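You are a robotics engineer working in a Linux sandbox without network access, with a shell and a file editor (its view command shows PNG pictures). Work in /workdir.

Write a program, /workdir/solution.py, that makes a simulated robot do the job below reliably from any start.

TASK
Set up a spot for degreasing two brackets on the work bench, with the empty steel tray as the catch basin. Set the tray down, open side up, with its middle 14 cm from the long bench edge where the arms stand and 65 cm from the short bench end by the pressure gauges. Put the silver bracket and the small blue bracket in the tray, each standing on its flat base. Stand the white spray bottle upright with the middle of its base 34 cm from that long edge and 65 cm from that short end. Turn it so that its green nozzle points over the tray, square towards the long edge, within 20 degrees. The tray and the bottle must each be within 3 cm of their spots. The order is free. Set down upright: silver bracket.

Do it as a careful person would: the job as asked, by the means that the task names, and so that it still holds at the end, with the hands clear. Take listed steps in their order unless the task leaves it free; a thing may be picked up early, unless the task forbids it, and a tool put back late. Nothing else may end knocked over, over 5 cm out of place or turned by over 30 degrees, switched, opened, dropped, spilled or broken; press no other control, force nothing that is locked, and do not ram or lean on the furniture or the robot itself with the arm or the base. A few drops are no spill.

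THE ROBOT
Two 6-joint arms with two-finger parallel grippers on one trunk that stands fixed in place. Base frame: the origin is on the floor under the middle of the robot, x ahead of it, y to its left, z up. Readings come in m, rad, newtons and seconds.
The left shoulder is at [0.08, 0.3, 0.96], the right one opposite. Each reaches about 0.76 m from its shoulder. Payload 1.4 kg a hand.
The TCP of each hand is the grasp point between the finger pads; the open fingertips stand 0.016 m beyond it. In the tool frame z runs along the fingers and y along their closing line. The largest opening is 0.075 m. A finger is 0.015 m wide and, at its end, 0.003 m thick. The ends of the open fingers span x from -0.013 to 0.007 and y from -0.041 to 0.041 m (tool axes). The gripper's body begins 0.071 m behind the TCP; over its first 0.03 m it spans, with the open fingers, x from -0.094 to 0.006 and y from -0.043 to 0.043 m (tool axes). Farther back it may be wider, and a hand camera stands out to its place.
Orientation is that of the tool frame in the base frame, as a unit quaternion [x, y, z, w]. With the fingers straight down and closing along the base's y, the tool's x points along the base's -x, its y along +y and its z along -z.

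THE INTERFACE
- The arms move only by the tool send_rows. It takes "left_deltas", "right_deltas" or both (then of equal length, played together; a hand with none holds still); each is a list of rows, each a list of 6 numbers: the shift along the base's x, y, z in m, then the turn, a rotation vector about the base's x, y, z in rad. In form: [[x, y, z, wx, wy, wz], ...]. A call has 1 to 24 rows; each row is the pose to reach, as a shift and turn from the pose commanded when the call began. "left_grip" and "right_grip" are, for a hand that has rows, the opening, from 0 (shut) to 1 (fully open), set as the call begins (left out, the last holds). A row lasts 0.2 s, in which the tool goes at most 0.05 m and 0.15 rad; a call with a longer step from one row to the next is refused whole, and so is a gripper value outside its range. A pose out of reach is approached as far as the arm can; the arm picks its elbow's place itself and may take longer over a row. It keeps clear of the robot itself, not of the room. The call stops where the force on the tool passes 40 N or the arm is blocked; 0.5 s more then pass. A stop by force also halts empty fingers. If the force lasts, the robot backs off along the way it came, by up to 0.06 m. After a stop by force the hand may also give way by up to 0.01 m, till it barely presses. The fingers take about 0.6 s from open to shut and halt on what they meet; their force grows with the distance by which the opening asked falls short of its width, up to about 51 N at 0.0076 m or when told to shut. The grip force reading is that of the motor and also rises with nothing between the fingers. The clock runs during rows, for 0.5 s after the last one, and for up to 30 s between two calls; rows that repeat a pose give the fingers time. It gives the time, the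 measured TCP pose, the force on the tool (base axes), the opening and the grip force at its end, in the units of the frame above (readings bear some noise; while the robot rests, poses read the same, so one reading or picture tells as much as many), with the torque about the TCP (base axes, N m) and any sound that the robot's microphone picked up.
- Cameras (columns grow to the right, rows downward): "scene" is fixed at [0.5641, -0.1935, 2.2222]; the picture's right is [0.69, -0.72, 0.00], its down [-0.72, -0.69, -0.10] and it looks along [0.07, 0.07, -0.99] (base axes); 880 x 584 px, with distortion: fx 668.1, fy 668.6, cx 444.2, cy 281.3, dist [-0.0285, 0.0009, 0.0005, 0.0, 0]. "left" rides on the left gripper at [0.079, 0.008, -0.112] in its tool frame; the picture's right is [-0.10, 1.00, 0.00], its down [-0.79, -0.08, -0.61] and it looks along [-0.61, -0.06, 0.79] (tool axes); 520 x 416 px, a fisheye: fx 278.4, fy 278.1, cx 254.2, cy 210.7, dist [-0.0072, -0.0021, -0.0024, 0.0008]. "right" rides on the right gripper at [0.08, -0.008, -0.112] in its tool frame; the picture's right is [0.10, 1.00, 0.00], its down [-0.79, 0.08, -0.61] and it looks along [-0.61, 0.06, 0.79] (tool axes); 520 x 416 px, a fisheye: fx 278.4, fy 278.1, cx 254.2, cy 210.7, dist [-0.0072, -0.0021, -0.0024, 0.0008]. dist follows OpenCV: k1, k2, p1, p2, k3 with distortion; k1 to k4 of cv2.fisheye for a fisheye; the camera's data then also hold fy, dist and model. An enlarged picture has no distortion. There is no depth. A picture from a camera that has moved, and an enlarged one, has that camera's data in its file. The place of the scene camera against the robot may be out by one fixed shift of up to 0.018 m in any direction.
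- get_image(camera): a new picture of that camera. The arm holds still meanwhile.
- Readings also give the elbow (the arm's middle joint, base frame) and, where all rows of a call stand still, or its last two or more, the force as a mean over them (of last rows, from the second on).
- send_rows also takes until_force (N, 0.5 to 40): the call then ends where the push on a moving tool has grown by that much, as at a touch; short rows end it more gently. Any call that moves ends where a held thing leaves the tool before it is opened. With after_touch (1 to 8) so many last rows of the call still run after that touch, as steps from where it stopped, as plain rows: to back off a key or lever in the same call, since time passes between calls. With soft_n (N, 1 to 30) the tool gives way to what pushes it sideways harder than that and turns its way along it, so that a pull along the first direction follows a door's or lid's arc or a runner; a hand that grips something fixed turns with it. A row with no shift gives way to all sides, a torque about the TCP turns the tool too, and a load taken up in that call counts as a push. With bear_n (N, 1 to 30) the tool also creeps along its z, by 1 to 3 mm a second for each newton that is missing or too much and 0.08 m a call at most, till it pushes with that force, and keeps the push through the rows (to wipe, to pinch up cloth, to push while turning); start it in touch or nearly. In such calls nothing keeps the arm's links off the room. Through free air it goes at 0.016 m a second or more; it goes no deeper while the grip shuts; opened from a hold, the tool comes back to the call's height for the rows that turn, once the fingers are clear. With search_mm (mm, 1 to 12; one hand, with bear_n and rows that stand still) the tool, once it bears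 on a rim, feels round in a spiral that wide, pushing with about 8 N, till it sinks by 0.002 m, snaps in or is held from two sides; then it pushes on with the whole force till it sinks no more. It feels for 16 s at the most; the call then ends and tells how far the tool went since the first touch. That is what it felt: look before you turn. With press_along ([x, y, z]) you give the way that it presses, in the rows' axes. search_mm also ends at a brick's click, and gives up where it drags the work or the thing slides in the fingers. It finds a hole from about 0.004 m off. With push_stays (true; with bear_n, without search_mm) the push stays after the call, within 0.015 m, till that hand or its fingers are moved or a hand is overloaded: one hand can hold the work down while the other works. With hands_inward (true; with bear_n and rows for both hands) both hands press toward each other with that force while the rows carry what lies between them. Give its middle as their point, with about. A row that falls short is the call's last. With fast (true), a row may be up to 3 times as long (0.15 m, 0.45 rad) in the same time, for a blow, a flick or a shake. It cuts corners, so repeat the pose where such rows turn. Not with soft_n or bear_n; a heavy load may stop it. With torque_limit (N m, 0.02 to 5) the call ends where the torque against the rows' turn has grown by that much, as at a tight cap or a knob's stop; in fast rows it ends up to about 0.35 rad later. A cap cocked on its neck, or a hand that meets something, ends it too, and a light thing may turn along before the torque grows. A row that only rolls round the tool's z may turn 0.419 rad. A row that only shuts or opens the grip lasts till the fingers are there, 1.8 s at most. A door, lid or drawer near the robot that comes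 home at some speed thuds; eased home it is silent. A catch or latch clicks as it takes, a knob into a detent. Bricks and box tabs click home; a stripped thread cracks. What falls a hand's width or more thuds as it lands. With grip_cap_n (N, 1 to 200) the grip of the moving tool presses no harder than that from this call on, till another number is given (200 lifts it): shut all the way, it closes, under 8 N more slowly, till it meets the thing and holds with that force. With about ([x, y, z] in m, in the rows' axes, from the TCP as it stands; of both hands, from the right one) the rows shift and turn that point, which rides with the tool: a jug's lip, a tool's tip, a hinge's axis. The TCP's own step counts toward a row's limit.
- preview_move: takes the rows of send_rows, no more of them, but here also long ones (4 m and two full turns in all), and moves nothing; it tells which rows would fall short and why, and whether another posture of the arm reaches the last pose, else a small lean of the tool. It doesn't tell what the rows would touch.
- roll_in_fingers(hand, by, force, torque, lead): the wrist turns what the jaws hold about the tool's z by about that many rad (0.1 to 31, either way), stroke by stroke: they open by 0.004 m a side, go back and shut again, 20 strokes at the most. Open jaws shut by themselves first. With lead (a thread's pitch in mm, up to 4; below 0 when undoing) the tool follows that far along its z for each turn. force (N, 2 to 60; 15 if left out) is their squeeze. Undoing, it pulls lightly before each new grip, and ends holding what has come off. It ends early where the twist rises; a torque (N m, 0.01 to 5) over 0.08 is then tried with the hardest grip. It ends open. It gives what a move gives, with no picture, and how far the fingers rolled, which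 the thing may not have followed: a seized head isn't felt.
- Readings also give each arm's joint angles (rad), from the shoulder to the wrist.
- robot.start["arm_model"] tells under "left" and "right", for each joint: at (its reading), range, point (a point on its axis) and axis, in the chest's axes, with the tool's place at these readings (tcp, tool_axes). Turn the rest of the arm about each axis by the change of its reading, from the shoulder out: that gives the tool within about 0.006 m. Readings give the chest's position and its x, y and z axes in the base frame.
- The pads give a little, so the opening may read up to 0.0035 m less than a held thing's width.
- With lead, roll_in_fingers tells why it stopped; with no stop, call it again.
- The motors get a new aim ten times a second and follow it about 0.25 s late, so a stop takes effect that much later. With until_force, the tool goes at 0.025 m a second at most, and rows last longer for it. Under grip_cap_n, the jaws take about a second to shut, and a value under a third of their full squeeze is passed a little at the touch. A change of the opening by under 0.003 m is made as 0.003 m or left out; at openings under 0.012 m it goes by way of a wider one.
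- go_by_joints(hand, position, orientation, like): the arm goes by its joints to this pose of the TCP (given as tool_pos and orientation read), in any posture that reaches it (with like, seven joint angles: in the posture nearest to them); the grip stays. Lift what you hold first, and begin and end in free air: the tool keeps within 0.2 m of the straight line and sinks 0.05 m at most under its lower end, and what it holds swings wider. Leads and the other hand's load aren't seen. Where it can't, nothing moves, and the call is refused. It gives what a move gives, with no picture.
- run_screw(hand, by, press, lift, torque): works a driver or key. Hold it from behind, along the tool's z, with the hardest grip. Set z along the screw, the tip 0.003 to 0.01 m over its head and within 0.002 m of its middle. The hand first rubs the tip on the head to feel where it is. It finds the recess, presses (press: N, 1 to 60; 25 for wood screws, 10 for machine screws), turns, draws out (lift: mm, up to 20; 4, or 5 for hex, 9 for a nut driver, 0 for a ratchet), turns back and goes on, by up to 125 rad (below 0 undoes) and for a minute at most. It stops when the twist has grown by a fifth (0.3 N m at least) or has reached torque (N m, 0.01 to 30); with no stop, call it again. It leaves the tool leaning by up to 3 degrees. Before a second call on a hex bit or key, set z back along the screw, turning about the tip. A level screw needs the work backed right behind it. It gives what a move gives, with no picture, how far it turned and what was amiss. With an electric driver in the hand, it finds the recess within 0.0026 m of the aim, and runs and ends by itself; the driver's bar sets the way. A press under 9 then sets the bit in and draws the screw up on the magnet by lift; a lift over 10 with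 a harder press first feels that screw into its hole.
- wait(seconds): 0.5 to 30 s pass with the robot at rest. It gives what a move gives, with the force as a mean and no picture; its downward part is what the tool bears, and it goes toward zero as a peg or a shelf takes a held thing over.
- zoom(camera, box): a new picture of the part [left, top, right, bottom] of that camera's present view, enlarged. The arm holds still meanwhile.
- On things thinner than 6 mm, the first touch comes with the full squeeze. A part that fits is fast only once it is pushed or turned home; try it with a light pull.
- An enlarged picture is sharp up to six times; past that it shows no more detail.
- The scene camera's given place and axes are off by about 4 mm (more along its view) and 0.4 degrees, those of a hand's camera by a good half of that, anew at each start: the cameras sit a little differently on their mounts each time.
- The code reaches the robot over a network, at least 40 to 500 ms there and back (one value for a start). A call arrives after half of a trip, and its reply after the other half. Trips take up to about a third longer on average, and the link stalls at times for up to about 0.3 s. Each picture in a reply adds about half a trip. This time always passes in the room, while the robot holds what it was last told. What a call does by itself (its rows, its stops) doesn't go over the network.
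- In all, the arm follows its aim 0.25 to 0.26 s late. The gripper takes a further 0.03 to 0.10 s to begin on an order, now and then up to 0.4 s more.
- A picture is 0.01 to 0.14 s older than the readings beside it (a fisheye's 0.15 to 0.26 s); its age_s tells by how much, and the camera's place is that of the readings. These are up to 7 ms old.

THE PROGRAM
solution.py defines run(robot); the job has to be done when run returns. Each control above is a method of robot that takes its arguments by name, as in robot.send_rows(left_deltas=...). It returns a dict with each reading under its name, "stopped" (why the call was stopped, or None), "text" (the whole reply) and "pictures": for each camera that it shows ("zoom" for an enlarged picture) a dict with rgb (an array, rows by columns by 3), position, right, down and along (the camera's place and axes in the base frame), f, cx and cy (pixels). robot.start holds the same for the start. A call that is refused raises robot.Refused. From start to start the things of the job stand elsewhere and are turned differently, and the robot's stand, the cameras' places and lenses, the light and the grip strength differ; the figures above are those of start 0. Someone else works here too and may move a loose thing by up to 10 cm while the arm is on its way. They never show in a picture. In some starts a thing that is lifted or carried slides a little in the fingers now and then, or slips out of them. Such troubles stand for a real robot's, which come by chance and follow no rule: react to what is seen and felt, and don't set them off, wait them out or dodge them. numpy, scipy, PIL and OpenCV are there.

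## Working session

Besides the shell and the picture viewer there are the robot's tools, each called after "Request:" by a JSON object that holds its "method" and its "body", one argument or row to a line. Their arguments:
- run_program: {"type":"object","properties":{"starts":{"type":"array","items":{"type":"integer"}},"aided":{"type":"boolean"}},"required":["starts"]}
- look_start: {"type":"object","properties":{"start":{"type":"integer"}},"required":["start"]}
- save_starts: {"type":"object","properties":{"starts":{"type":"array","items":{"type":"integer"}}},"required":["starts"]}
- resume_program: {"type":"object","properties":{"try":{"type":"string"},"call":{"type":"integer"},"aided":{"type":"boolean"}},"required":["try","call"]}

Start 0 reads:
time_s: 0.0
left_tool_pos: [0.3054, 0.3004, 0.8854]
left_orientation: [0.004, 1.0, 0.004, 0.0]
left_contact_force: [0.2, -0.5, -0.2]
left_ft_torque: [0.03, 0.03, -0.02]
left_gripper_width: 0.075
left_gripper_force: 0.0
left_joint angles: [0.003, 0.138, 0.0, 2.063, 0.941, 1.578, -0.003]
left_elbow: [0.1159, 0.3, 1.2211]
right_tool_pos: [0.3077, -0.2983, 0.8851]
right_orientation: [-0.004, 1.0, 0.003, 0.005]
right_contact_force: [0.0, 0.2, -0.8]
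right_ft_torque: [0.01, 0.01, -0.02]
right_gripper_width: 0.075
right_gripper_force: 0.1
right_joint angles: [0.003, 0.136, 0.0, 2.065, 0.93, 1.566, -0.005]
right_elbow: [0.1159, -0.2999, 1.222]
chest position: [0.0, -0.0001, 0.9601]
chest axes: [[1.0, 0.0, 0.0], [0.0, 1.0, 0.0], [0.0, 0.0, 1.0]]
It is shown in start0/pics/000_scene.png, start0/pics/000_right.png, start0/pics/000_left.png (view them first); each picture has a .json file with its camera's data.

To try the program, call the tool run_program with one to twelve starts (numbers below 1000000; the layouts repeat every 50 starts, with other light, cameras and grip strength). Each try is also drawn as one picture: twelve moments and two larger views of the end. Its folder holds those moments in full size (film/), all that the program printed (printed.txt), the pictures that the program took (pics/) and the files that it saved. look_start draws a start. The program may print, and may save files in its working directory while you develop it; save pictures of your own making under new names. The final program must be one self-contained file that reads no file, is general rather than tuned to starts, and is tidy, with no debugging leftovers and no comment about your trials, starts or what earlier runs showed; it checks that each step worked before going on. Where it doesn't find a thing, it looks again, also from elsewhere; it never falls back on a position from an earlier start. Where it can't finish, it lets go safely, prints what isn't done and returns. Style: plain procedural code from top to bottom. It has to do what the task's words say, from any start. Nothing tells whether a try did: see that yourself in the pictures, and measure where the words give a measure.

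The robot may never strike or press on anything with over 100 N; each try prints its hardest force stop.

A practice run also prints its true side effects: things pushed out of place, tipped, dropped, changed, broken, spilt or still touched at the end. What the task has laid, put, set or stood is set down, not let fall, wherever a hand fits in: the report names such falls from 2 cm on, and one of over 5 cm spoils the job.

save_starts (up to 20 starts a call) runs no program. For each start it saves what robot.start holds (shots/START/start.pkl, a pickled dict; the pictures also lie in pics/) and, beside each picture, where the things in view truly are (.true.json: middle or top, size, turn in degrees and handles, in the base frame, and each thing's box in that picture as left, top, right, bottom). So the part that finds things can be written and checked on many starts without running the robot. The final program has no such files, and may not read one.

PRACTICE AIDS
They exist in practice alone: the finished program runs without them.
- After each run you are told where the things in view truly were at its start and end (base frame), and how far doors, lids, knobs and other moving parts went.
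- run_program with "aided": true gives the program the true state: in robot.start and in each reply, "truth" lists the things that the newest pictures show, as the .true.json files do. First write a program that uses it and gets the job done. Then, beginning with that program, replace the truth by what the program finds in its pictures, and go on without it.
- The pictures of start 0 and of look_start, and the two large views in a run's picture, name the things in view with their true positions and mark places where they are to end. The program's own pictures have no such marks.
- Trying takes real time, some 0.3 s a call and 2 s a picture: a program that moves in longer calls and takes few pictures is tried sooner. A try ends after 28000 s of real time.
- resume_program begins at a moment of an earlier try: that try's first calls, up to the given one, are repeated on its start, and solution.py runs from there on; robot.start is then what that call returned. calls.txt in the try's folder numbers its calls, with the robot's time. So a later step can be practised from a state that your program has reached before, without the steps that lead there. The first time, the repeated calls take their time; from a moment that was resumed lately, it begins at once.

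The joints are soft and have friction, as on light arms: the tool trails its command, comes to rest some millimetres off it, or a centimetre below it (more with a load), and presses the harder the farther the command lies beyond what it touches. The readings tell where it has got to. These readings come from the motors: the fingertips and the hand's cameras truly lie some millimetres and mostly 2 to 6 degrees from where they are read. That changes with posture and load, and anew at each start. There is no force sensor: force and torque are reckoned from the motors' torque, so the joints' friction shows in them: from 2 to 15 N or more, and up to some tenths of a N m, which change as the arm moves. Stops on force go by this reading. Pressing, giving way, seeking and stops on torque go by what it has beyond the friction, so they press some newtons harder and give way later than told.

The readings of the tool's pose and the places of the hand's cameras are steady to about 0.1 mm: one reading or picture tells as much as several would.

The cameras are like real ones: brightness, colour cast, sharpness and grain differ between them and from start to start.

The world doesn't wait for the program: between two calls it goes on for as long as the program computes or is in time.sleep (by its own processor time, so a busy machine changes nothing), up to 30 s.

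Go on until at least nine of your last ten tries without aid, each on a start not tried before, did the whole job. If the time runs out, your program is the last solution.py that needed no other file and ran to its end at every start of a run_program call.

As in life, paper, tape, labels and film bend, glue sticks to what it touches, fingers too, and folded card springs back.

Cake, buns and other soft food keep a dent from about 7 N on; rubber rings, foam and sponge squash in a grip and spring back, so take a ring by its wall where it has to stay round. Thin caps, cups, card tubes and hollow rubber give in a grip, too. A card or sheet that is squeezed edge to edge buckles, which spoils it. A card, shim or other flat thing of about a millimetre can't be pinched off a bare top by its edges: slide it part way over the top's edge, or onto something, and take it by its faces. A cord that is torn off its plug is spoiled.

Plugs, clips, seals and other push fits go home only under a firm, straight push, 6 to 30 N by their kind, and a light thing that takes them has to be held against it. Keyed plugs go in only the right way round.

```bash
cd /workdir; ls -laR . | head -50; cat start0/pics/*.json; nproc; free -g; python3 -c "import cv2, numpy, scipy; print(cv2.__version__, numpy.__version__, scipy.__version__)"; python3 --version
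```

```text
.:
total 16
drwxr-xr-x  4 agent agent 4096 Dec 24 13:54 .
drwxr-xr-x 22 root  root  4096 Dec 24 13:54 ..
drwxr-xr-x  2 agent agent 4096 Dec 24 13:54 pics
drwxr-xr-x  3 agent agent 4096 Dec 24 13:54 start0

./pics:
total 8
drwxr-xr-x 2 agent agent 4096 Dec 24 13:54 .
drwxr-xr-x 4 agent agent 4096 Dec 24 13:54 ..

./start0:
total 12
drwxr-xr-x 3 agent agent 4096 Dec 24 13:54 .
drwxr-xr-x 4 agent agent 4096 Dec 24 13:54 ..
drwxr-xr-x 2 agent agent 4096 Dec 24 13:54 pics

./start0/pics:
total 1208
drwxr-xr-x 2 agent agent   4096 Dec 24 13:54 .
drwxr-xr-x 3 agent agent   4096 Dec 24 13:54 ..
-rw-r--r-- 1 agent agent    277 Jan  1  1970 000_left.json
-rw-r--r-- 1 agent agent 303895 Jan  1  1970 000_left.png
-rw-r--r-- 1 agent agent    277 Jan  1  1970 000_right.json
-rw-r--r-- 1 agent agent 293119 Jan  1  1970 000_right.png
-rw-r--r-- 1 agent agent    273 Jan  1  1970 000_scene.json
-rw-r--r-- 1 agent agent 611021 Jan  1  1970 000_scene.png
{"position": [0.2255, 0.3087, 0.9961], "right": [0.1051, 0.9944, 0.0078], "down": [0.7866, -0.0879, 0.6111], "along": [0.6084, -0.0581, -0.7915], "f": 278.4, "cx": 254.2, "cy": 210.7, "fy": 278.1, "dist": [-0.0072, -0.0021, -0.0024, 0.0008], "model": "fisheye", "age_s": 0.199}{"position": [0.2274, -0.3086, 0.9975], "right": [-0.1056, 0.9944, 0.0058], "down": [0.7797, 0.0792, 0.6211], "along": [0.6172, 0.0702, -0.7837], "f": 278.4, "cx": 254.2, "cy": 210.7, "fy": 278.1, "dist": [-0.0072, -0.0021, -0.0024, 0.0008], "model": "fisheye", "age_s": 0.188}{"position": [0.5641, -0.1935, 2.2222], "right": [0.6933, -0.7207, 0.0], "down": [-0.7169, -0.6897, -0.1017], "along": [0.0733, 0.0705, -0.9948], "f": 668.1, "cx": 444.2, "cy": 281.3, "fy": 668.6, "dist": [-0.0285, 0.0009, 0.0005, 0.0, 0], "model": "radial", "age_s": 0.03}2
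               total        used        free      shared  buff/cache   available
Mem:               3           0           3           0           0           3
Swap:              0           0           0
4.12.0 2.3.5 1.16.1
Python 3.13.15
```

View /workdir/start0/pics/000_scene.png

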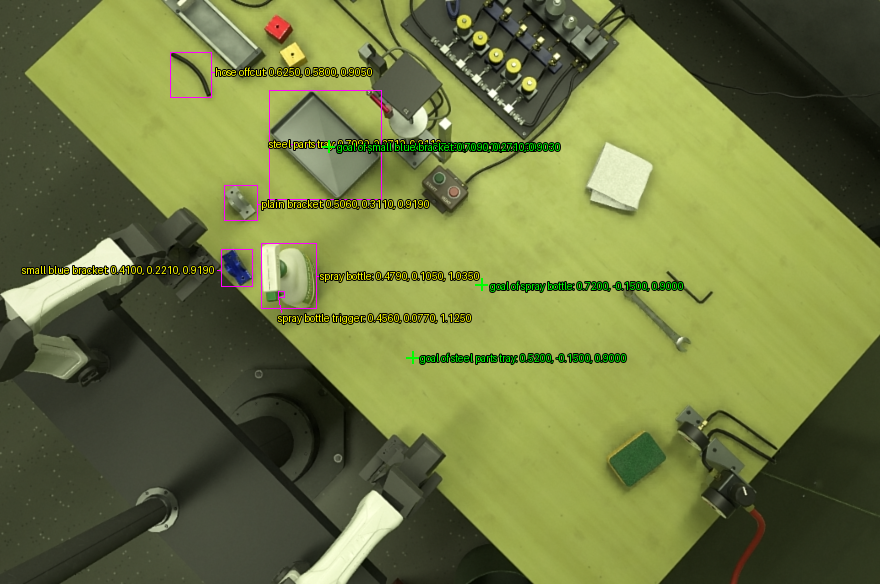

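View /workdir/start0/pics/000_left.png

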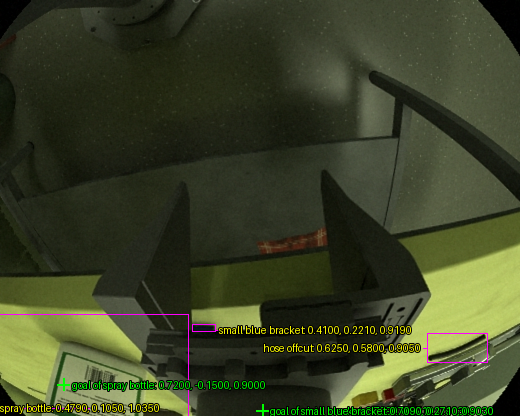

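View /workdir/start0/pics/000_right.png

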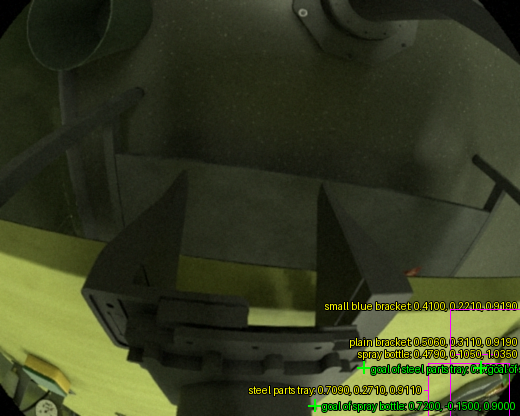

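Request:
{"method": "save_starts", "body": {
  "starts": [0,1,2,3,4,5,6,7,8,9,10,11,12,13,14,15,16,17,18,19]
}}

```text
shots/0: start.pkl, pics/000_scene.true.json, pics/000_right.true.json, pics/000_left.true.json
shots/1: start.pkl, pics/000_scene.true.json, pics/000_right.true.json, pics/000_left.true.json
shots/2: start.pkl, pics/000_scene.true.json, pics/000_right.true.json, pics/000_left.true.json
shots/3: start.pkl, pics/000_scene.true.json, pics/000_right.true.json, pics/000_left.true.json
shots/4: start.pkl, pics/000_scene.true.json, pics/000_right.true.json, pics/000_left.true.json
shots/5: start.pkl, pics/000_scene.true.json, pics/000_right.true.json, pics/000_left.true.json
shots/6: start.pkl, pics/000_scene.true.json, pics/000_right.true.json, pics/000_left.true.json
shots/7: start.pkl, pics/000_scene.true.json, pics/000_right.true.json, pics/000_left.true.json
shots/8: start.pkl, pics/000_scene.true.json, pics/000_right.true.json, pics/000_left.true.json
shots/9: start.pkl, pics/000_scene.true.json, pics/000_right.true.json, pics/000_left.true.json
shots/10: start.pkl, pics/000_scene.true.json, pics/000_right.true.json, pics/000_left.true.json
shots/11: start.pkl, pics/000_scene.true.json, pics/000_right.true.json, pics/000_left.true.json
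shots/12: start.pkl, pics/000_scene.true.json, pics/000_right.true.json, pics/000_left.true.json
shots/13: start.pkl, pics/000_scene.true.json, pics/000_right.true.json, pics/000_left.true.json
shots/14: start.pkl, pics/000_scene.true.json, pics/000_right.true.json, pics/000_left.true.json
shots/15: start.pkl, pics/000_scene.true.json, pics/000_right.true.json, pics/000_left.true.json
shots/16: start.pkl, pics/000_scene.true.json, pics/000_right.true.json, pics/000_left.true.json
shots/17: start.pkl, pics/000_scene.true.json, pics/000_right.true.json, pics/000_left.true.json
shots/18: start.pkl, pics/000_scene.true.json, pics/000_right.true.json, pics/000_left.true.json
shots/19: start.pkl, pics/000_scene.true.json, pics/000_right.true.json, pics/000_left.true.json
```

Request:
{"method": "look_start", "body": {
  "start": 1
}}

```text
time_s: 0.0
left_tool_pos: [0.3059, 0.3018, 1.0332]
left_orientation: [0.0, 1.0, 0.001, 0.003]
left_contact_force: [-0.9, 0.6, 0.6]
left_ft_torque: [0.02, 0.0, -0.01]
left_gripper_width: 0.0749
left_gripper_force: 0.1
left_joint angles: [-0.005, 0.082, 0.0, 1.527, 1.527, 1.573, -0.005]
left_elbow: [0.102, 0.3, 1.2231]
right_tool_pos: [0.2356, -0.4597, 1.0339]
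right_orientation: [0.003, 1.0, 0.004, -0.004]
right_contact_force: [0.6, -0.1, -1.0]
right_ft_torque: [-0.02, -0.02, -0.02]
right_gripper_width: 0.0749
right_gripper_force: 0.1
right_joint angles: [-0.632, 0.026, 0.0, 1.587, 1.539, 1.569, -0.625]
right_elbow: [0.0819, -0.316, 1.2238]
chest position: [0.0001, 0.0001, 0.96]
chest axes: [[1.0, 0.0, 0.0], [0.0, 1.0, 0.0], [0.0, 0.0, 1.0]]
pictures: runs/002_start1/pics/000_scene.png, runs/002_start1/pics/000_right.png, runs/002_start1/pics/000_left.png
```

```bash
cd /workdir; ls shots/0 shots/0/pics; cat shots/0/pics/000_scene.true.json; echo; cat shots/1/pics/000_scene.true.json; echo; python3 -c "
import pickle
s=pickle.load(open('shots/0/start.pkl','rb'))
for k,v in s.items():
    if k=='pictures':
        for c,p in v.items(): print(c,{a:(b if a!='rgb' else b.shape) for a,b in p.items()})
    else: print(k,repr(v))
"
```

```text
shots/0:
pics
start.pkl

shots/0/pics:
000_left.json
000_left.png
000_left.true.json
000_right.json
000_right.png
000_right.true.json
000_scene.json
000_scene.png
000_scene.true.json
{"time_s": 0.0, "things": [{"name": "steel parts tray", "centre": [0.709, 0.271, 0.911], "size": [0.2, 0.125, 0.022], "yaw": -90.0, "tilt": 0, "foot_top_z": [0.9, 0.922], "box": [269, 90, 381, 199]}, {"name": "work bench front", "top": [0.51, 0.02, 0.9], "size": [1.52, 0.23], "yaw": -90.0}, {"name": "plain bracket", "centre": [0.506, 0.311, 0.919], "size": [0.07, 0.028, 0.038], "yaw": 83.0, "tilt": 0, "foot_top_z": [0.9, 0.938], "box": [224, 185, 257, 220]}, {"name": "parts tray", "top": [0.709, 0.271, 0.903], "size": [0.188, 0.114], "yaw": -90.0}, {"name": "small blue bracket", "centre": [0.41, 0.221, 0.919], "size": [0.07, 0.028, 0.038], "yaw": -102.0, "tilt": 0, "foot_top_z": [0.9, 0.938], "box": [221, 249, 252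, 286]}, {"name": "spray bottle", "centre": [0.479, 0.105, 1.035], "size": [0.111, 0.058, 0.27], "yaw": 50.0, "tilt": 0, "foot_top_z": [0.9, 1.17], "box": [261, 243, 316, 308]}, {"name": "work bench", "top": [0.9, -0.33, 0.9], "size": [0.54, 0.48], "yaw": -90.0}, {"name": "spray bottle trigger", "centre": [0.456, 0.077, 1.125], "handles": [[0.451, 0.072, 1.12]], "moves": "turns", "axis": [0.77, -0.64, 0.0], "pivot": [0.459, 0.08, 1.148], "now": -0.0, "shut_open": [0.0, 20.0], "box": [278, 291, 284, 297]}, {"name": "hose offcut", "centre": [0.625, 0.58, 0.905], "size": [0.134, 0.033, 0.013], "yaw": -90.0, "tilt": 0, "foot_top_z": [0.898, 0.912], "box": [170, 52, 211, 97]}]}
{"time_s": 0.0, "things": [{"name": "steel parts tray", "centre": [0.622, 0.336, 0.911], "size": [0.2, 0.125, 0.022], "yaw": -90.0, "tilt": 0, "foot_top_z": [0.9, 0.922], "box": [267, 111, 360, 211]}, {"name": "work bench front", "top": [0.46, -0.03, 0.9], "size": [1.52, 0.23], "yaw": -90.0}, {"name": "plain bracket", "centre": [0.508, 0.306, 0.919], "size": [0.07, 0.028, 0.038], "yaw": 17.0, "tilt": 0, "foot_top_z": [0.9, 0.938], "box": [250, 180, 285, 210]}, {"name": "parts tray", "top": [0.622, 0.336, 0.903], "size": [0.188, 0.114], "yaw": -90.0}, {"name": "small blue bracket", "centre": [0.544, 0.141, 0.919], "size": [0.07, 0.028, 0.038], "yaw": 108.0, "tilt": 0, "foot_top_z": [0.9, 0.938], "box": [298, 237, 332, 271]}, {"name": "spray bottle", "centre": [0.514, -0.004, 1.035], "size": [0.111, 0.058, 0.27], "yaw": 50.0, "tilt": 0, "foot_top_z": [0.9, 1.17], "box": [290, 250, 349, 348]}, {"name": "work bench", "top": [0.85, -0.38, 0.9], "size": [0.54, 0.48], "yaw": -90.0}, {"name": "hose offcut", "centre": [0.582, 0.53, 0.905], "size": [0.134, 0.033, 0.013], "yaw": -90.0, "tilt": 0, "foot_top_z": [0.898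, 0.912], "box": [251, 78, 272, 124]}, {"name": "spray bottle trigger", "centre": [0.491, -0.032, 1.125], "handles": [[0.486, -0.037, 1.12]], "moves": "turns", "axis": [0.77, -0.64, 0.0], "pivot": [0.494, -0.029, 1.148], "now": -0.0, "shut_open": [0.0, 20.0], "box": [300, 297, 310, 308]}]}
stopped None
text 'time_s: 0.0\nleft_tool_pos: [0.3054, 0.3004, 0.8854]\nleft_orientation: [0.004, 1.0, 0.004, 0.0]\nleft_contact_force: [0.2, -0.5, -0.2]\nleft_ft_torque: [0.03, 0.03, -0.02]\nleft_gripper_width: 0.075\nleft_gripper_force: 0.0\nleft_joint angles: [0.003, 0.138, 0.0, 2.063, 0.941, 1.578, -0.003]\nleft_elbow: [0.1159, 0.3, 1.2211]\nright_tool_pos: [0.3077, -0.2983, 0.8851]\nright_orientation: [-0.004, 1.0, 0.003, 0.005]\nright_contact_force: [0.0, 0.2, -0.8]\nright_ft_torque: [0.01, 0.01, -0.02]\nright_gripper_width: 0.075\nright_gripper_force: 0.1\nright_joint angles: [0.003, 0.136, 0.0, 2.065, 0.93, 1.566, -0.005]\nright_elbow: [0.1159, -0.2999, 1.222]\nchest position: [0.0, -0.0001, 0.9601]\nchest axes: [[1.0, 0.0, 0.0], [0.0, 1.0, 0.0], [0.0, 0.0, 1.0]]'
time_s 0.0
left_tool_pos [0.3054, 0.3004, 0.8854]
left_orientation [0.004, 1.0, 0.004, 0.0]
left_contact_force [0.2, -0.5, -0.2]
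left_ft_torque [0.03, 0.03, -0.02]
left_gripper_width 0.075
left_gripper_force 0.0
left_joint angles [0.003, 0.138, 0.0, 2.063, 0.941, 1.578, -0.003]
left_elbow [0.1159, 0.3, 1.2211]
right_tool_pos [0.3077, -0.2983, 0.8851]
right_orientation [-0.004, 1.0, 0.003, 0.005]
right_contact_force [0.0, 0.2, -0.8]
right_ft_torque [0.01, 0.01, -0.02]
right_gripper_width 0.075
right_gripper_force 0.1
right_joint angles [0.003, 0.136, 0.0, 2.065, 0.93, 1.566, -0.005]
right_elbow [0.1159, -0.2999, 1.222]
chest position [0.0, -0.0001, 0.9601]
chest axes [[1.0, 0.0, 0.0], [0.0, 1.0, 0.0], [0.0, 0.0, 1.0]]
scene {'position': array([ 0.5641, -0.1935,  2.2222]), 'right': array([ 0.6933, -0.7207,  0.    ]), 'down': array([-0.7169, -0.6897, -0.1017]), 'along': array([ 0.0733,  0.0705, -0.9948]), 'f': 668.1, 'cx': 444.2, 'cy': 281.3, 'fy': 668.6, 'dist': array([-0.0285,  0.0009,  0.0005,  0.    ,  0.    ]), 'model': 'radial', 'age_s': 0.03, 'rgb': (584, 880, 3)}
right {'position': array([ 0.2274, -0.3086,  0.9975]), 'right': array([-0.1056,  0.9944,  0.0058]), 'down': array([0.7797, 0.0792, 0.6211]), 'along': array([ 0.6172,  0.0702, -0.7837]), 'f': 278.4, 'cx': 254.2, 'cy': 210.7, 'fy': 278.1, 'dist': array([-0.0072, -0.0021, -0.0024,  0.0008]), 'model': 'fisheye', 'age_s': 0.188, 'rgb': (416, 520, 3)}
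left {'position': array([0.2255, 0.3087, 0.9961]), 'right': array([0.1051, 0.9944, 0.0078]), 'down': array([ 0.7866, -0.0879,  0.6111]), 'along': array([ 0.6084, -0.0581, -0.7915]), 'f': 278.4, 'cx': 254.2, 'cy': 210.7, 'fy': 278.1, 'dist': array([-0.0072, -0.0021, -0.0024,  0.0008]), 'model': 'fisheye', 'age_s': 0.199, 'rgb': (416, 520, 3)}
arm_model {'left': {'at': [0.00384, 0.13806, 0.0, 2.06315, 0.94021, 1.5776, -0.00401], 'range': [[-2.58309, 3.01942], [-1.53589, 2.05949], [0.0, 0.0], [0.03491, 3.05433], [-1.53589, 1.53589], [0.03491, 3.10669], [-2.05949, 2.05949]], 'point': [[0.06, 0.3, -0.0409], [0.08, 0.2999, 0.0], [0.08, 0.2999, 0.0], [0.1163, 0.2998, 0.2615], [0.3496, 0.2989, 0.1655], [0.3891, 0.2988, 0.0915], [0.3496, 0.2991, 0.0562]], 'axis': [[0.0, 0.0, -1.0], [0.0038, 1.0, 0.0], [0.0, 0.0, 0.0], [0.0038, 1.0, 0.0], [0.0038, 1.0, 0.0], [1.0, -0.0038, 0.0001], [-0.0001, -0.0068, 1.0]], 'slides': [False, False, False, False, False, False, False], 'tcp': [0.3056, 0.3004, -0.0748], 'tool_axes': [[-1.0, 0.0077, 0.0], [0.0077, 0.9999, 0.0068], [0.0001, 0.0068, -1.0]]}, 'right': {'at': [0.00349, 0.13648, 0.0, 2.06385, 0.93009, 1.56521, -0.00454], 'range': [[-2.58309, 3.01942], [-1.53589, 2.05949], [0.0, 0.0], [0.03491, 3.05433], [-1.53589, 1.53589], [0.03491, 3.10669], [-2.05949, 2.05949]], 'point': [[0.06, -0.3, -0.0409], [0.08, -0.2999, 0.0], [0.08, -0.2999, 0.0], [0.1159, -0.2998, 0.2615], [0.3493, -0.299, 0.1658], [0.3896, -0.2989, 0.0922], [0.3505, -0.2988, 0.0565]], 'axis': [[0.0, 0.0, 1.0], [-0.0034, 1.0, 0.0], [0.0, 0.0, 0.0], [-0.0034, 1.0, 0.0], [-0.0034, 1.0, 0.0], [-0.9999, -0.0034, -0.0111], [0.0111, 0.0055, -0.9999]], 'slides': [False, False, False, False, False, False, False], 'tcp': [0.3079, -0.2984, -0.075], 'tool_axes': [[-0.9999, -0.0079, -0.0111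], [-0.008, 1.0, 0.0055], [0.0111, 0.0055, -0.9999]]}}
```

View /workdir/runs/002_start1/pics/000_scene.png

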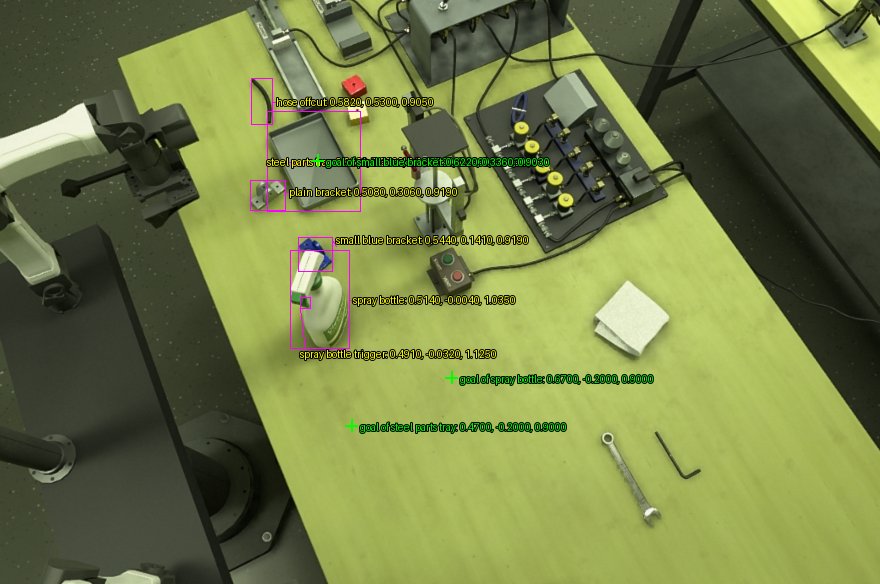

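Request:
{"method": "save_starts", "body": {
  "starts": [20,21,22,23,24,25,26,27,28,29,30,31,32,33,34,35,36,37,38,39]
}}

```text
shots/20: start.pkl, pics/000_scene.true.json, pics/000_right.true.json, pics/000_left.true.json
shots/21: start.pkl, pics/000_scene.true.json, pics/000_right.true.json, pics/000_left.true.json
shots/22: start.pkl, pics/000_scene.true.json, pics/000_right.true.json, pics/000_left.true.json
shots/23: start.pkl, pics/000_scene.true.json, pics/000_right.true.json, pics/000_left.true.json
shots/24: start.pkl, pics/000_scene.true.json, pics/000_right.true.json, pics/000_left.true.json
shots/25: start.pkl, pics/000_scene.true.json, pics/000_right.true.json, pics/000_left.true.json
shots/26: start.pkl, pics/000_scene.true.json, pics/000_right.true.json, pics/000_left.true.json
shots/27: start.pkl, pics/000_scene.true.json, pics/000_right.true.json, pics/000_left.true.json
shots/28: start.pkl, pics/000_scene.true.json, pics/000_right.true.json, pics/000_left.true.json
shots/29: start.pkl, pics/000_scene.true.json, pics/000_right.true.json, pics/000_left.true.json
shots/30: start.pkl, pics/000_scene.true.json, pics/000_right.true.json, pics/000_left.true.json
shots/31: start.pkl, pics/000_scene.true.json, pics/000_right.true.json, pics/000_left.true.json
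shots/32: start.pkl, pics/000_scene.true.json, pics/000_right.true.json, pics/000_left.true.json
shots/33: start.pkl, pics/000_scene.true.json, pics/000_right.true.json, pics/000_left.true.json
shots/34: start.pkl, pics/000_scene.true.json, pics/000_right.true.json, pics/000_left.true.json
shots/35: start.pkl, pics/000_scene.true.json, pics/000_right.true.json, pics/000_left.true.json
shots/36: start.pkl, pics/000_scene.true.json, pics/000_right.true.json, pics/000_left.true.json
shots/37: start.pkl, pics/000_scene.true.json, pics/000_right.true.json, pics/000_left.true.json
shots/38: start.pkl, pics/000_scene.true.json, pics/000_right.true.json, pics/000_left.true.json
shots/39: start.pkl, pics/000_scene.true.json, pics/000_right.true.json, pics/000_left.true.json
```

```bash
cd /workdir; mkdir -p dev; cat > dev/survey.py <<'E'
import pickle, json, numpy as np, cv2
for i in range(40):
    s=pickle.load(open(f'shots/{i}/start.pkl','rb'))
    T={}
    for c in ['left','right','scene']:
        for t in json.load(open(f'shots/{i}/pics/000_{c}.true.json'))['things']: T[t['name']]=t
    def f(n):
        t=T.get(n)
        if not t: return 'NA'
        c=t.get('centre',t.get('top'))
        return f"({c[0]:.3f},{c[1]:.3f},{c[2]:.3f}|{t['yaw']:.0f}|{t.get('tilt','')})"
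    print(i,'bench',f('work bench front'),'tray',f('steel parts tray'),'sil',f('plain bracket'),'blu',f('small blue bracket'),'bot',f('spray bottle'),'hose',f('hose offcut'))
    p=s['pictures']['scene']
    print('    cam',p['position'],p['along'],p['f'],'L',s['left_tool_pos'],'R',s['right_tool_pos'],s['chest position'], set(T)-{'work bench front','steel parts tray','plain bracket','small blue bracket','spray bottle','hose offcut','parts tray','work bench','spray bottle trigger'})
ims=[cv2.cvtColor(pickle.load(open(f'shots/{i}/start.pkl','rb'))['pictures']['scene']['rgb'],cv2.COLOR_RGB2BGR) for i in range(40)]
for k in range(0,40,10):
    t=[cv2.putText(cv2.resize(m,(586,389),interpolation=cv2.INTER_AREA),str(k+j),(5,25),0,0.9,(0,0,255),2) for j,m in enumerate(ims[k:k+10])]
    t+= [np.zeros_like(t[0])]*2
    cv2.imwrite(f'dev/sheet{k}.jpg',np.vstack([np.hstack(t[r*3:r*3+3]) for r in range(4)]))
E
python3 dev/survey.py
```

```text
0 bench (0.510,0.020,0.900|-90|) tray (0.709,0.271,0.911|-90|0) sil (0.506,0.311,0.919|83|0) blu (0.410,0.221,0.919|-102|0) bot (0.479,0.105,1.035|50|0) hose (0.625,0.580,0.905|-90|0)
    cam [ 0.5641 -0.1935  2.2222] [ 0.0733  0.0705 -0.9948] 668.1 L [0.3054, 0.3004, 0.8854] R [0.3077, -0.2983, 0.8851] [0.0, -0.0001, 0.9601] set()
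1 bench (0.460,-0.030,0.900|-90|) tray (0.622,0.336,0.911|-90|0) sil (0.508,0.306,0.919|17|0) blu (0.544,0.141,0.919|108|0) bot (0.514,-0.004,1.035|50|0) hose (0.582,0.530,0.905|-90|0)
    cam [ 0.5051 -0.4928  2.167 ] [ 0.1639  0.337  -0.9271] 708.3 L [0.3059, 0.3018, 1.0332] R [0.2356, -0.4597, 1.0339] [0.0001, 0.0001, 0.96] set()
2 bench (0.510,-0.030,0.900|-90|) tray (0.667,0.283,0.911|-90|0) sil (0.546,0.301,0.919|-163|0) blu (0.432,0.109,0.919|104|0) bot (0.529,-0.011,1.035|50|0) hose (0.644,0.530,0.905|-90|0)
    cam [0.6353 0.1371 2.2107] [-0.0581 -0.2172 -0.9744] 544.9 L [0.3073, 0.2995, 0.885] R [0.3058, -0.3002, 0.8846] [-0.0, 0.0, 0.96] set()
3 bench (0.460,0.020,0.900|-90|) tray (0.577,0.246,0.911|-90|0) sil (0.392,0.263,0.919|31|0) blu (0.405,0.183,0.919|7|0) bot (0.440,0.041,1.035|50|0) hose (0.566,0.580,0.905|-90|0)
    cam [ 0.3224 -0.3298  2.1602] [ 0.2062  0.1767 -0.9624] 660.8 L [0.3064, 0.2997, 1.0327] R [0.2368, -0.4634, 1.0345] [0.0, -0.0, 0.9601] {'sponge'}
4 bench (0.510,-0.080,0.900|-90|) tray (0.670,0.241,0.911|-90|0) sil (0.506,0.234,0.919|-155|0) blu (0.457,0.151,0.919|-178|0) bot (0.505,0.000,1.035|50|0) hose (0.631,0.480,0.905|-90|0)
    cam [0.3086 0.0875 2.1458] [ 0.263  -0.1544 -0.9524] 523.1 L [0.3088, 0.3, 0.8848] R [0.3064, -0.3023, 0.8843] [0.0001, 0.0001, 0.9601] set()
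5 bench (0.610,-0.080,0.900|-90|) tray (0.705,0.261,0.911|-90|0) sil (0.535,0.126,0.919|-38|0) blu (0.731,0.116,0.919|11|0) bot (0.548,0.014,1.035|50|0) hose (0.700,0.480,0.905|-90|0)
    cam [ 0.6246 -0.2348  2.2427] [ 0.1107  0.0357 -0.9932] 654.7 L [0.3943, 0.3022, 0.8911] R [0.3977, -0.3006, 0.8842] [0.0002, -0.0, 0.9599] set()
6 bench (0.460,-0.030,0.900|-90|) tray (0.606,0.221,0.911|-90|0) sil (0.397,0.349,0.919|24|0) blu (0.381,0.261,0.919|8|0) bot (0.505,-0.008,1.035|50|0) hose (0.581,0.530,0.905|-90|0)
    cam [ 0.8514 -0.2683  2.2176] [-0.1684  0.133  -0.9767] 410.9 L [0.3062, 0.2997, 1.0324] R [0.2369, -0.4629, 1.0346] [-0.0, 0.0001, 0.96] set()
7 bench (0.610,-0.180,0.900|-90|) tray (0.674,0.198,0.911|-90|0) sil (0.510,0.239,0.919|88|0) blu (0.546,0.053,0.919|-58|0) bot (0.580,-0.143,1.035|50|0) hose (0.723,0.380,0.905|-90|0)
    cam [ 0.5141 -0.6569  2.1784] [ 0.2365  0.3471 -0.9075] 663.2 L [0.3986, 0.3006, 0.8859] R [0.3976, -0.3007, 0.8847] [0.0, 0.0001, 0.9599] set()
8 bench (0.460,0.070,0.900|-90|) tray (0.739,0.359,0.911|-90|0) sil (0.481,0.365,0.919|-18|0) blu (0.550,0.278,0.919|-91|0) bot (0.435,0.131,1.035|50|0) hose (0.561,0.630,0.905|-90|0)
    cam [0.5511 0.1347 2.1934] [-0.0158 -0.1683 -0.9856] 515.5 L [0.3054, 0.3022, 1.0333] R [0.2372, -0.4629, 1.0349] [0.0001, -0.0, 0.9598] {'sponge'}
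9 bench (0.510,-0.080,0.900|-90|) tray (0.678,0.291,0.911|-90|0) sil (0.492,0.262,0.919|-108|0) blu (0.586,0.109,0.919|-178|0) bot (0.473,-0.049,1.035|50|0) hose (0.644,0.480,0.905|-90|0)
    cam [0.4929 0.0644 2.2068] [ 0.0573 -0.1821 -0.9816] 518.5 L [0.3069, 0.2985, 0.8827] R [0.3053, -0.3023, 0.8844] [-0.0001, -0.0001, 0.9601] set()
10 bench (0.610,-0.080,0.900|-90|) tray (0.669,0.268,0.911|-90|0) sil (0.521,0.272,0.919|-148|0) blu (0.694,0.083,0.919|-174|0) bot (0.683,-0.038,1.035|50|0) hose (0.748,0.480,0.905|-90|0)
    cam [ 0.8181 -0.3362  2.2458] [-0.0594  0.1353 -0.989 ] 427.7 L [0.3976, 0.3031, 0.8854] R [0.3983, -0.2978, 0.8843] [0.0001, -0.0, 0.9602] set()
11 bench (0.510,-0.080,0.900|-90|) tray (0.656,0.146,0.911|-90|0) sil (0.414,0.119,0.919|69|0) blu (0.550,0.067,0.919|91|0) bot (0.533,-0.057,1.035|50|0) hose (0.633,0.480,0.905|-90|0)
    cam [ 0.4813 -0.1547  2.2253] [ 0.122   0.015  -0.9924] 573.0 L [0.3024, 0.3004, 0.8872] R [0.3056, -0.3001, 0.8844] [0.0001, 0.0001, 0.9598] set()
12 bench (0.510,-0.030,0.900|-90|) tray (0.598,0.346,0.911|-90|0) sil (0.469,0.310,0.919|128|0) blu (0.496,0.209,0.919|-105|0) bot (0.536,0.012,1.035|50|0) hose (0.594,0.530,0.905|-90|0)
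    cam [ 0.3261 -0.4105  2.1543] [ 0.2608  0.2362 -0.9361] 646.4 L [0.3068, 0.3004, 0.885] R [0.3061, -0.3026, 0.8845] [-0.0001, -0.0, 0.96] set()
13 bench (0.510,-0.080,0.900|-90|) tray (0.673,0.144,0.911|-90|0) sil (0.427,0.309,0.919|-127|0) blu (0.429,0.119,0.919|18|0) bot (0.463,-0.020,1.035|50|0) hose (0.608,0.480,0.905|-90|0)
    cam [ 0.4875 -0.2381  2.2357] [ 0.0673  0.0812 -0.9944] 589.0 L [0.3081, 0.2973, 0.8853] R [0.3063, -0.2982, 0.8846] [0.0, -0.0, 0.9598] set()
14 bench (0.510,-0.080,0.900|-90|) tray (0.703,0.239,0.911|-90|0) sil (0.513,0.193,0.919|0|0) blu (0.548,0.254,0.919|149|0) bot (0.579,-0.020,1.035|50|0) hose (0.638,0.480,0.905|-90|0)
    cam [0.9574 0.1628 2.136 ] [-0.2346 -0.2657 -0.9351] 660.2 L [0.3077, 0.2999, 0.8846] R [0.3073, -0.299, 0.8842] [-0.0, -0.0001, 0.9599] set()
15 bench (0.460,0.070,0.900|-90|) tray (0.682,0.295,0.911|-90|0) sil (0.411,0.486,0.919|-120|0) blu (0.462,0.376,0.919|17|0) bot (0.399,0.172,1.035|50|0) hose (0.573,0.630,0.905|-90|0)
    cam [ 0.8607 -0.4169  2.1574] [-0.2418  0.2299 -0.9427] 397.7 L [0.3063, 0.3006, 1.0336] R [0.2365, -0.4629, 1.0346] [-0.0001, -0.0, 0.9599] {'sponge'}
16 bench (0.460,-0.030,0.900|-90|) tray (0.641,0.189,0.911|-90|0) sil (0.371,0.183,0.919|57|0) blu (0.401,0.268,0.919|45|0) bot (0.568,0.007,1.035|50|0) hose (0.566,0.530,0.905|-90|0)
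    cam [ 0.7834 -0.382   2.1955] [-0.1584  0.1363 -0.9779] 418.8 L [0.3086, 0.303, 1.0331] R [0.237, -0.463, 1.0346] [0.0001, -0.0001, 0.9601] set()
17 bench (0.610,-0.080,0.900|-90|) tray (0.705,0.284,0.911|-90|0) sil (0.499,0.329,0.919|-68|0) blu (0.587,0.135,0.919|-82|0) bot (0.630,-0.035,1.035|50|0) hose (0.736,0.480,0.905|-90|0)
    cam [ 0.8189 -0.4365  2.2368] [-0.0543  0.2003 -0.9782] 457.9 L [0.3985, 0.2993, 0.8854] R [0.3971, -0.3017, 0.8843] [-0.0001, 0.0002, 0.96] set()
18 bench (0.460,-0.130,0.900|-90|) tray (0.649,0.218,0.911|-90|0) sil (0.456,0.259,0.919|-157|0) blu (0.533,0.074,0.919|-89|0) bot (0.537,-0.042,1.035|50|0) hose (0.586,0.430,0.905|-90|0)
    cam [0.318  0.0435 2.1634] [ 0.1852 -0.16   -0.9696] 464.6 L [0.3062, 0.3007, 1.0303] R [0.2408, -0.4661, 1.034] [-0.0, 0.0002, 0.96] set()
19 bench (0.460,-0.030,0.900|-90|) tray (0.690,0.258,0.911|-90|0) sil (0.404,0.171,0.919|17|0) blu (0.512,0.146,0.919|-133|0) bot (0.525,0.026,1.035|50|0) hose (0.615,0.547,0.905|-90|0)
    cam [0.7429 0.1122 2.201 ] [-0.1148 -0.1864 -0.9757] 626.1 L [0.3054, 0.3013, 1.0325] R [0.2367, -0.4621, 1.0339] [0.0001, -0.0001, 0.9601] set()
20 bench (0.460,-0.130,0.900|-90|) tray (0.619,0.156,0.911|-90|0) sil (0.451,0.241,0.919|110|0) blu (0.580,-0.021,0.919|7|0) bot (0.405,-0.122,1.035|50|0) hose (0.593,0.430,0.905|-90|0)
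    cam [0.395  0.1654 2.1398] [ 0.0614 -0.2764 -0.9591] 524.1 L [0.3059, 0.3006, 1.033] R [0.2379, -0.4616, 1.0342] [-0.0001, -0.0001, 0.9601] set()
21 bench (0.510,-0.080,0.900|-90|) tray (0.660,0.188,0.911|-90|0) sil (0.533,0.246,0.919|-102|0) blu (0.411,0.044,0.919|10|0) bot (0.519,0.009,1.035|50|0) hose (0.600,0.480,0.905|-90|0)
    cam [ 0.5038 -0.308   2.2244] [ 0.1003  0.0865 -0.9912] 663.0 L [0.3062, 0.3006, 0.8843] R [0.3058, -0.2985, 0.8837] [0.0001, 0.0001, 0.96] set()
22 bench (0.460,-0.030,0.900|-90|) tray (0.623,0.275,0.911|-90|0) sil (0.381,0.202,0.919|61|0) blu (0.494,0.262,0.919|15|0) bot (0.486,0.021,1.035|50|0) hose (0.573,0.530,0.905|-90|0)
    cam [0.2893 0.1808 2.1576] [ 0.1924 -0.2607 -0.9461] 540.6 L [0.306, 0.2985, 1.0333] R [0.2368, -0.463, 1.0346] [-0.0001, 0.0, 0.9601] set()
23 bench (0.610,-0.080,0.900|-90|) tray (0.708,0.263,0.911|-90|0) sil (0.508,0.281,0.919|94|0) blu (0.566,0.095,0.919|-52|0) bot (0.696,0.041,1.035|50|0) hose (0.737,0.480,0.905|-90|0)
    cam [ 0.897  -0.308   2.2447] [-0.0485  0.1504 -0.9874] 433.2 L [0.399, 0.3027, 0.8857] R [0.3972, -0.2981, 0.8847] [0.0, -0.0001, 0.9601] set()
24 bench (0.460,-0.130,0.900|-90|) tray (0.512,0.241,0.911|-90|0) sil (0.345,0.223,0.919|-96|0) blu (0.563,0.064,0.919|98|0) bot (0.554,-0.072,1.035|50|0) hose (0.557,0.430,0.905|-90|0)
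    cam [0.4579 0.0483 2.3079] [ 0.0368 -0.18   -0.983 ] 556.9 L [0.2383, 0.4612, 1.0341] R [0.2377, -0.464, 1.035] [0.0002, -0.0, 0.9598] set()
25 bench (0.460,-0.030,0.900|-90|) tray (0.697,0.257,0.911|-90|0) sil (0.421,0.346,0.919|17|0) blu (0.539,0.168,0.919|-18|0) bot (0.560,0.046,1.035|50|0) hose (0.556,0.530,0.905|-90|0)
    cam [0.6979 0.0944 2.2087] [-0.0336 -0.1542 -0.9875] 643.5 L [0.3061, 0.3023, 1.0332] R [0.2368, -0.4635, 1.035] [0.0, -0.0001, 0.9601] {'spacer block'}
26 bench (0.460,-0.130,0.900|-90|) tray (0.506,0.233,0.911|-90|0) sil (0.358,0.270,0.919|-102|0) blu (0.481,0.046,0.919|41|0) bot (0.540,-0.084,1.035|50|0) hose (0.542,0.430,0.905|-90|0)
    cam [ 0.2989 -0.5192  2.1976] [ 0.2474  0.2244 -0.9426] 675.1 L [0.3056, 0.3026, 1.0326] R [0.2384, -0.4617, 1.034] [-0.0001, 0.0001, 0.9601] {'spacer block'}
27 bench (0.460,-0.030,0.900|-90|) tray (0.686,0.227,0.911|-90|0) sil (0.425,0.189,0.919|-118|0) blu (0.509,0.186,0.919|40|0) bot (0.558,-0.005,1.035|50|0) hose (0.575,0.530,0.905|-90|0)
    cam [0.365  0.1608 2.1385] [ 0.1443 -0.2634 -0.9538] 543.8 L [0.306, 0.3015, 1.0323] R [0.2379, -0.4612, 1.0334] [-0.0001, -0.0001, 0.9601] set()
28 bench (0.510,-0.080,0.900|-90|) tray (0.643,0.259,0.911|-90|0) sil (0.536,0.209,0.919|-61|0) blu (0.620,0.126,0.919|4|0) bot (0.528,-0.022,1.035|50|0) hose (0.594,0.480,0.905|-90|0)
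    cam [ 0.7119 -0.3709  2.2074] [-0.0408  0.1013 -0.994 ] 457.9 L [0.306, 0.2979, 0.8853] R [0.3065, -0.3004, 0.8844] [0.0001, 0.0001, 0.96] set()
29 bench (0.460,-0.030,0.900|-90|) tray (0.635,0.198,0.911|-90|0) sil (0.521,0.267,0.919|-145|0) blu (0.418,0.095,0.919|-70|0) bot (0.551,-0.016,1.035|50|0) hose (0.581,0.530,0.905|-90|0)
    cam [0.3726 0.1149 2.1446] [ 0.1036 -0.2287 -0.968 ] 524.6 L [0.3058, 0.3024, 1.0334] R [0.237, -0.4637, 1.0346] [0.0, 0.0, 0.96] set()
30 bench (0.460,-0.030,0.900|-90|) tray (0.727,0.259,0.911|-90|0) sil (0.371,0.141,0.919|67|0) blu (0.438,0.130,0.919|-65|0) bot (0.546,0.072,1.035|50|0) hose (0.559,0.530,0.905|-90|0)
    cam [ 0.5729 -0.3239  2.2339] [ 0.0043  0.1536 -0.9881] 574.9 L [0.3055, 0.3006, 1.033] R [0.2377, -0.4614, 1.0341] [0.0001, -0.0001, 0.9599] set()
31 bench (0.460,-0.230,0.900|-90|) tray (0.744,0.054,0.911|-90|0) sil (0.427,0.026,0.919|35|0) blu (0.396,-0.097,0.919|-40|0) bot (0.512,-0.100,1.035|50|0) hose (0.596,0.330,0.905|-90|0)
    cam [ 0.5941 -0.4326  2.2794] [-0.0039  0.12   -0.9928] 518.1 L [0.3062, 0.2996, 1.0333] R [0.2365, -0.4622, 1.0343] [0.0, -0.0001, 0.96] {'pusher'}
32 bench (0.510,-0.030,0.900|-90|) tray (0.700,0.229,0.911|-90|0) sil (0.436,0.200,0.919|156|0) blu (0.448,0.121,0.919|-140|0) bot (0.563,0.056,1.035|50|0) hose (0.640,0.530,0.905|-90|0)
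    cam [0.7511 0.1077 2.1879] [-0.089  -0.1249 -0.9882] 619.6 L [0.3054, 0.3005, 0.8852] R [0.3071, -0.2983, 0.8846] [0.0002, 0.0, 0.9603] set()
33 bench (0.510,-0.080,0.900|-90|) tray (0.639,0.274,0.911|-90|0) sil (0.425,0.266,0.919|154|0) blu (0.592,0.058,0.919|-67|0) bot (0.494,-0.002,1.035|50|0) hose (0.627,0.480,0.905|-90|0)
    cam [ 0.5522 -0.4206  2.2266] [ 0.095   0.2563 -0.9619] 677.7 L [0.3056, 0.3004, 0.8838] R [0.3059, -0.2992, 0.8838] [0.0, 0.0001, 0.96] set()
34 bench (0.460,-0.230,0.900|-90|) tray (0.714,0.028,0.911|-90|0) sil (0.432,0.106,0.919|129|0) blu (0.473,-0.002,0.919|-140|0) bot (0.446,-0.209,1.035|50|0) hose (0.587,0.330,0.905|-90|0)
    cam [0.7881 0.1307 2.1979] [-0.158  -0.2693 -0.95  ] 666.3 L [0.3057, 0.3014, 1.0331] R [0.2375, -0.4623, 1.0344] [0.0002, -0.0001, 0.96] {'pusher'}
35 bench (0.510,-0.080,0.900|-90|) tray (0.568,0.225,0.911|-90|0) sil (0.399,0.114,0.919|97|0) blu (0.518,0.036,0.919|-145|0) bot (0.627,0.002,1.035|50|0) hose (0.603,0.480,0.905|-90|0)
    cam [ 0.3237 -0.413   2.1847] [ 0.2322  0.1705 -0.9576] 668.0 L [0.3087, 0.2979, 0.8867] R [0.3066, -0.2983, 0.8845] [0.0001, 0.0, 0.9602] set()
36 bench (0.610,-0.080,0.900|-90|) tray (0.695,0.144,0.911|-90|0) sil (0.612,0.313,0.919|-149|0) blu (0.519,0.186,0.919|174|0) bot (0.522,-0.022,1.035|50|0) hose (0.701,0.480,0.905|-90|0)
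    cam [ 0.4233 -0.1979  2.2035] [ 0.2052  0.0609 -0.9768] 687.6 L [0.3981, 0.301, 0.885] R [0.3977, -0.3005, 0.8847] [-0.0002, -0.0, 0.9598] set()
37 bench (0.510,-0.080,0.900|-90|) tray (0.681,0.202,0.911|-90|0) sil (0.416,0.298,0.919|-31|0) blu (0.428,0.115,0.919|44|0) bot (0.436,-0.049,1.035|50|0) hose (0.634,0.480,0.905|-90|0)
    cam [ 0.6477 -0.3361  2.2373] [-0.0294  0.1278 -0.9914] 470.5 L [0.3042, 0.3008, 0.8845] R [0.3063, -0.3, 0.8847] [-0.0001, 0.0001, 0.9599] set()
38 bench (0.460,-0.130,0.900|-90|) tray (0.690,0.143,0.911|-90|0) sil (0.392,0.244,0.919|-32|0) blu (0.459,-0.015,0.919|36|0) bot (0.416,-0.126,1.035|50|0) hose (0.562,0.430,0.905|-90|0)
    cam [ 0.6271 -0.4411  2.2354] [-0.0327  0.174  -0.9842] 471.7 L [0.3034, 0.2998, 1.0317] R [0.2375, -0.4625, 1.0343] [0.0, 0.0002, 0.9599] {'spacer block'}
39 bench (0.460,-0.130,0.900|-90|) tray (0.527,0.246,0.911|-90|0) sil (0.381,0.280,0.919|138|0) blu (0.412,0.148,0.919|-10|0) bot (0.578,-0.026,1.035|50|0) hose (0.546,0.430,0.905|-90|0)
    cam [ 0.3005 -0.3961  2.2182] [ 0.1913  0.1635 -0.9678] 615.7 L [0.3063, 0.3011, 1.033] R [0.2374, -0.4616, 1.0345] [-0.0, -0.0001, 0.9599] {'spacer block'}
```

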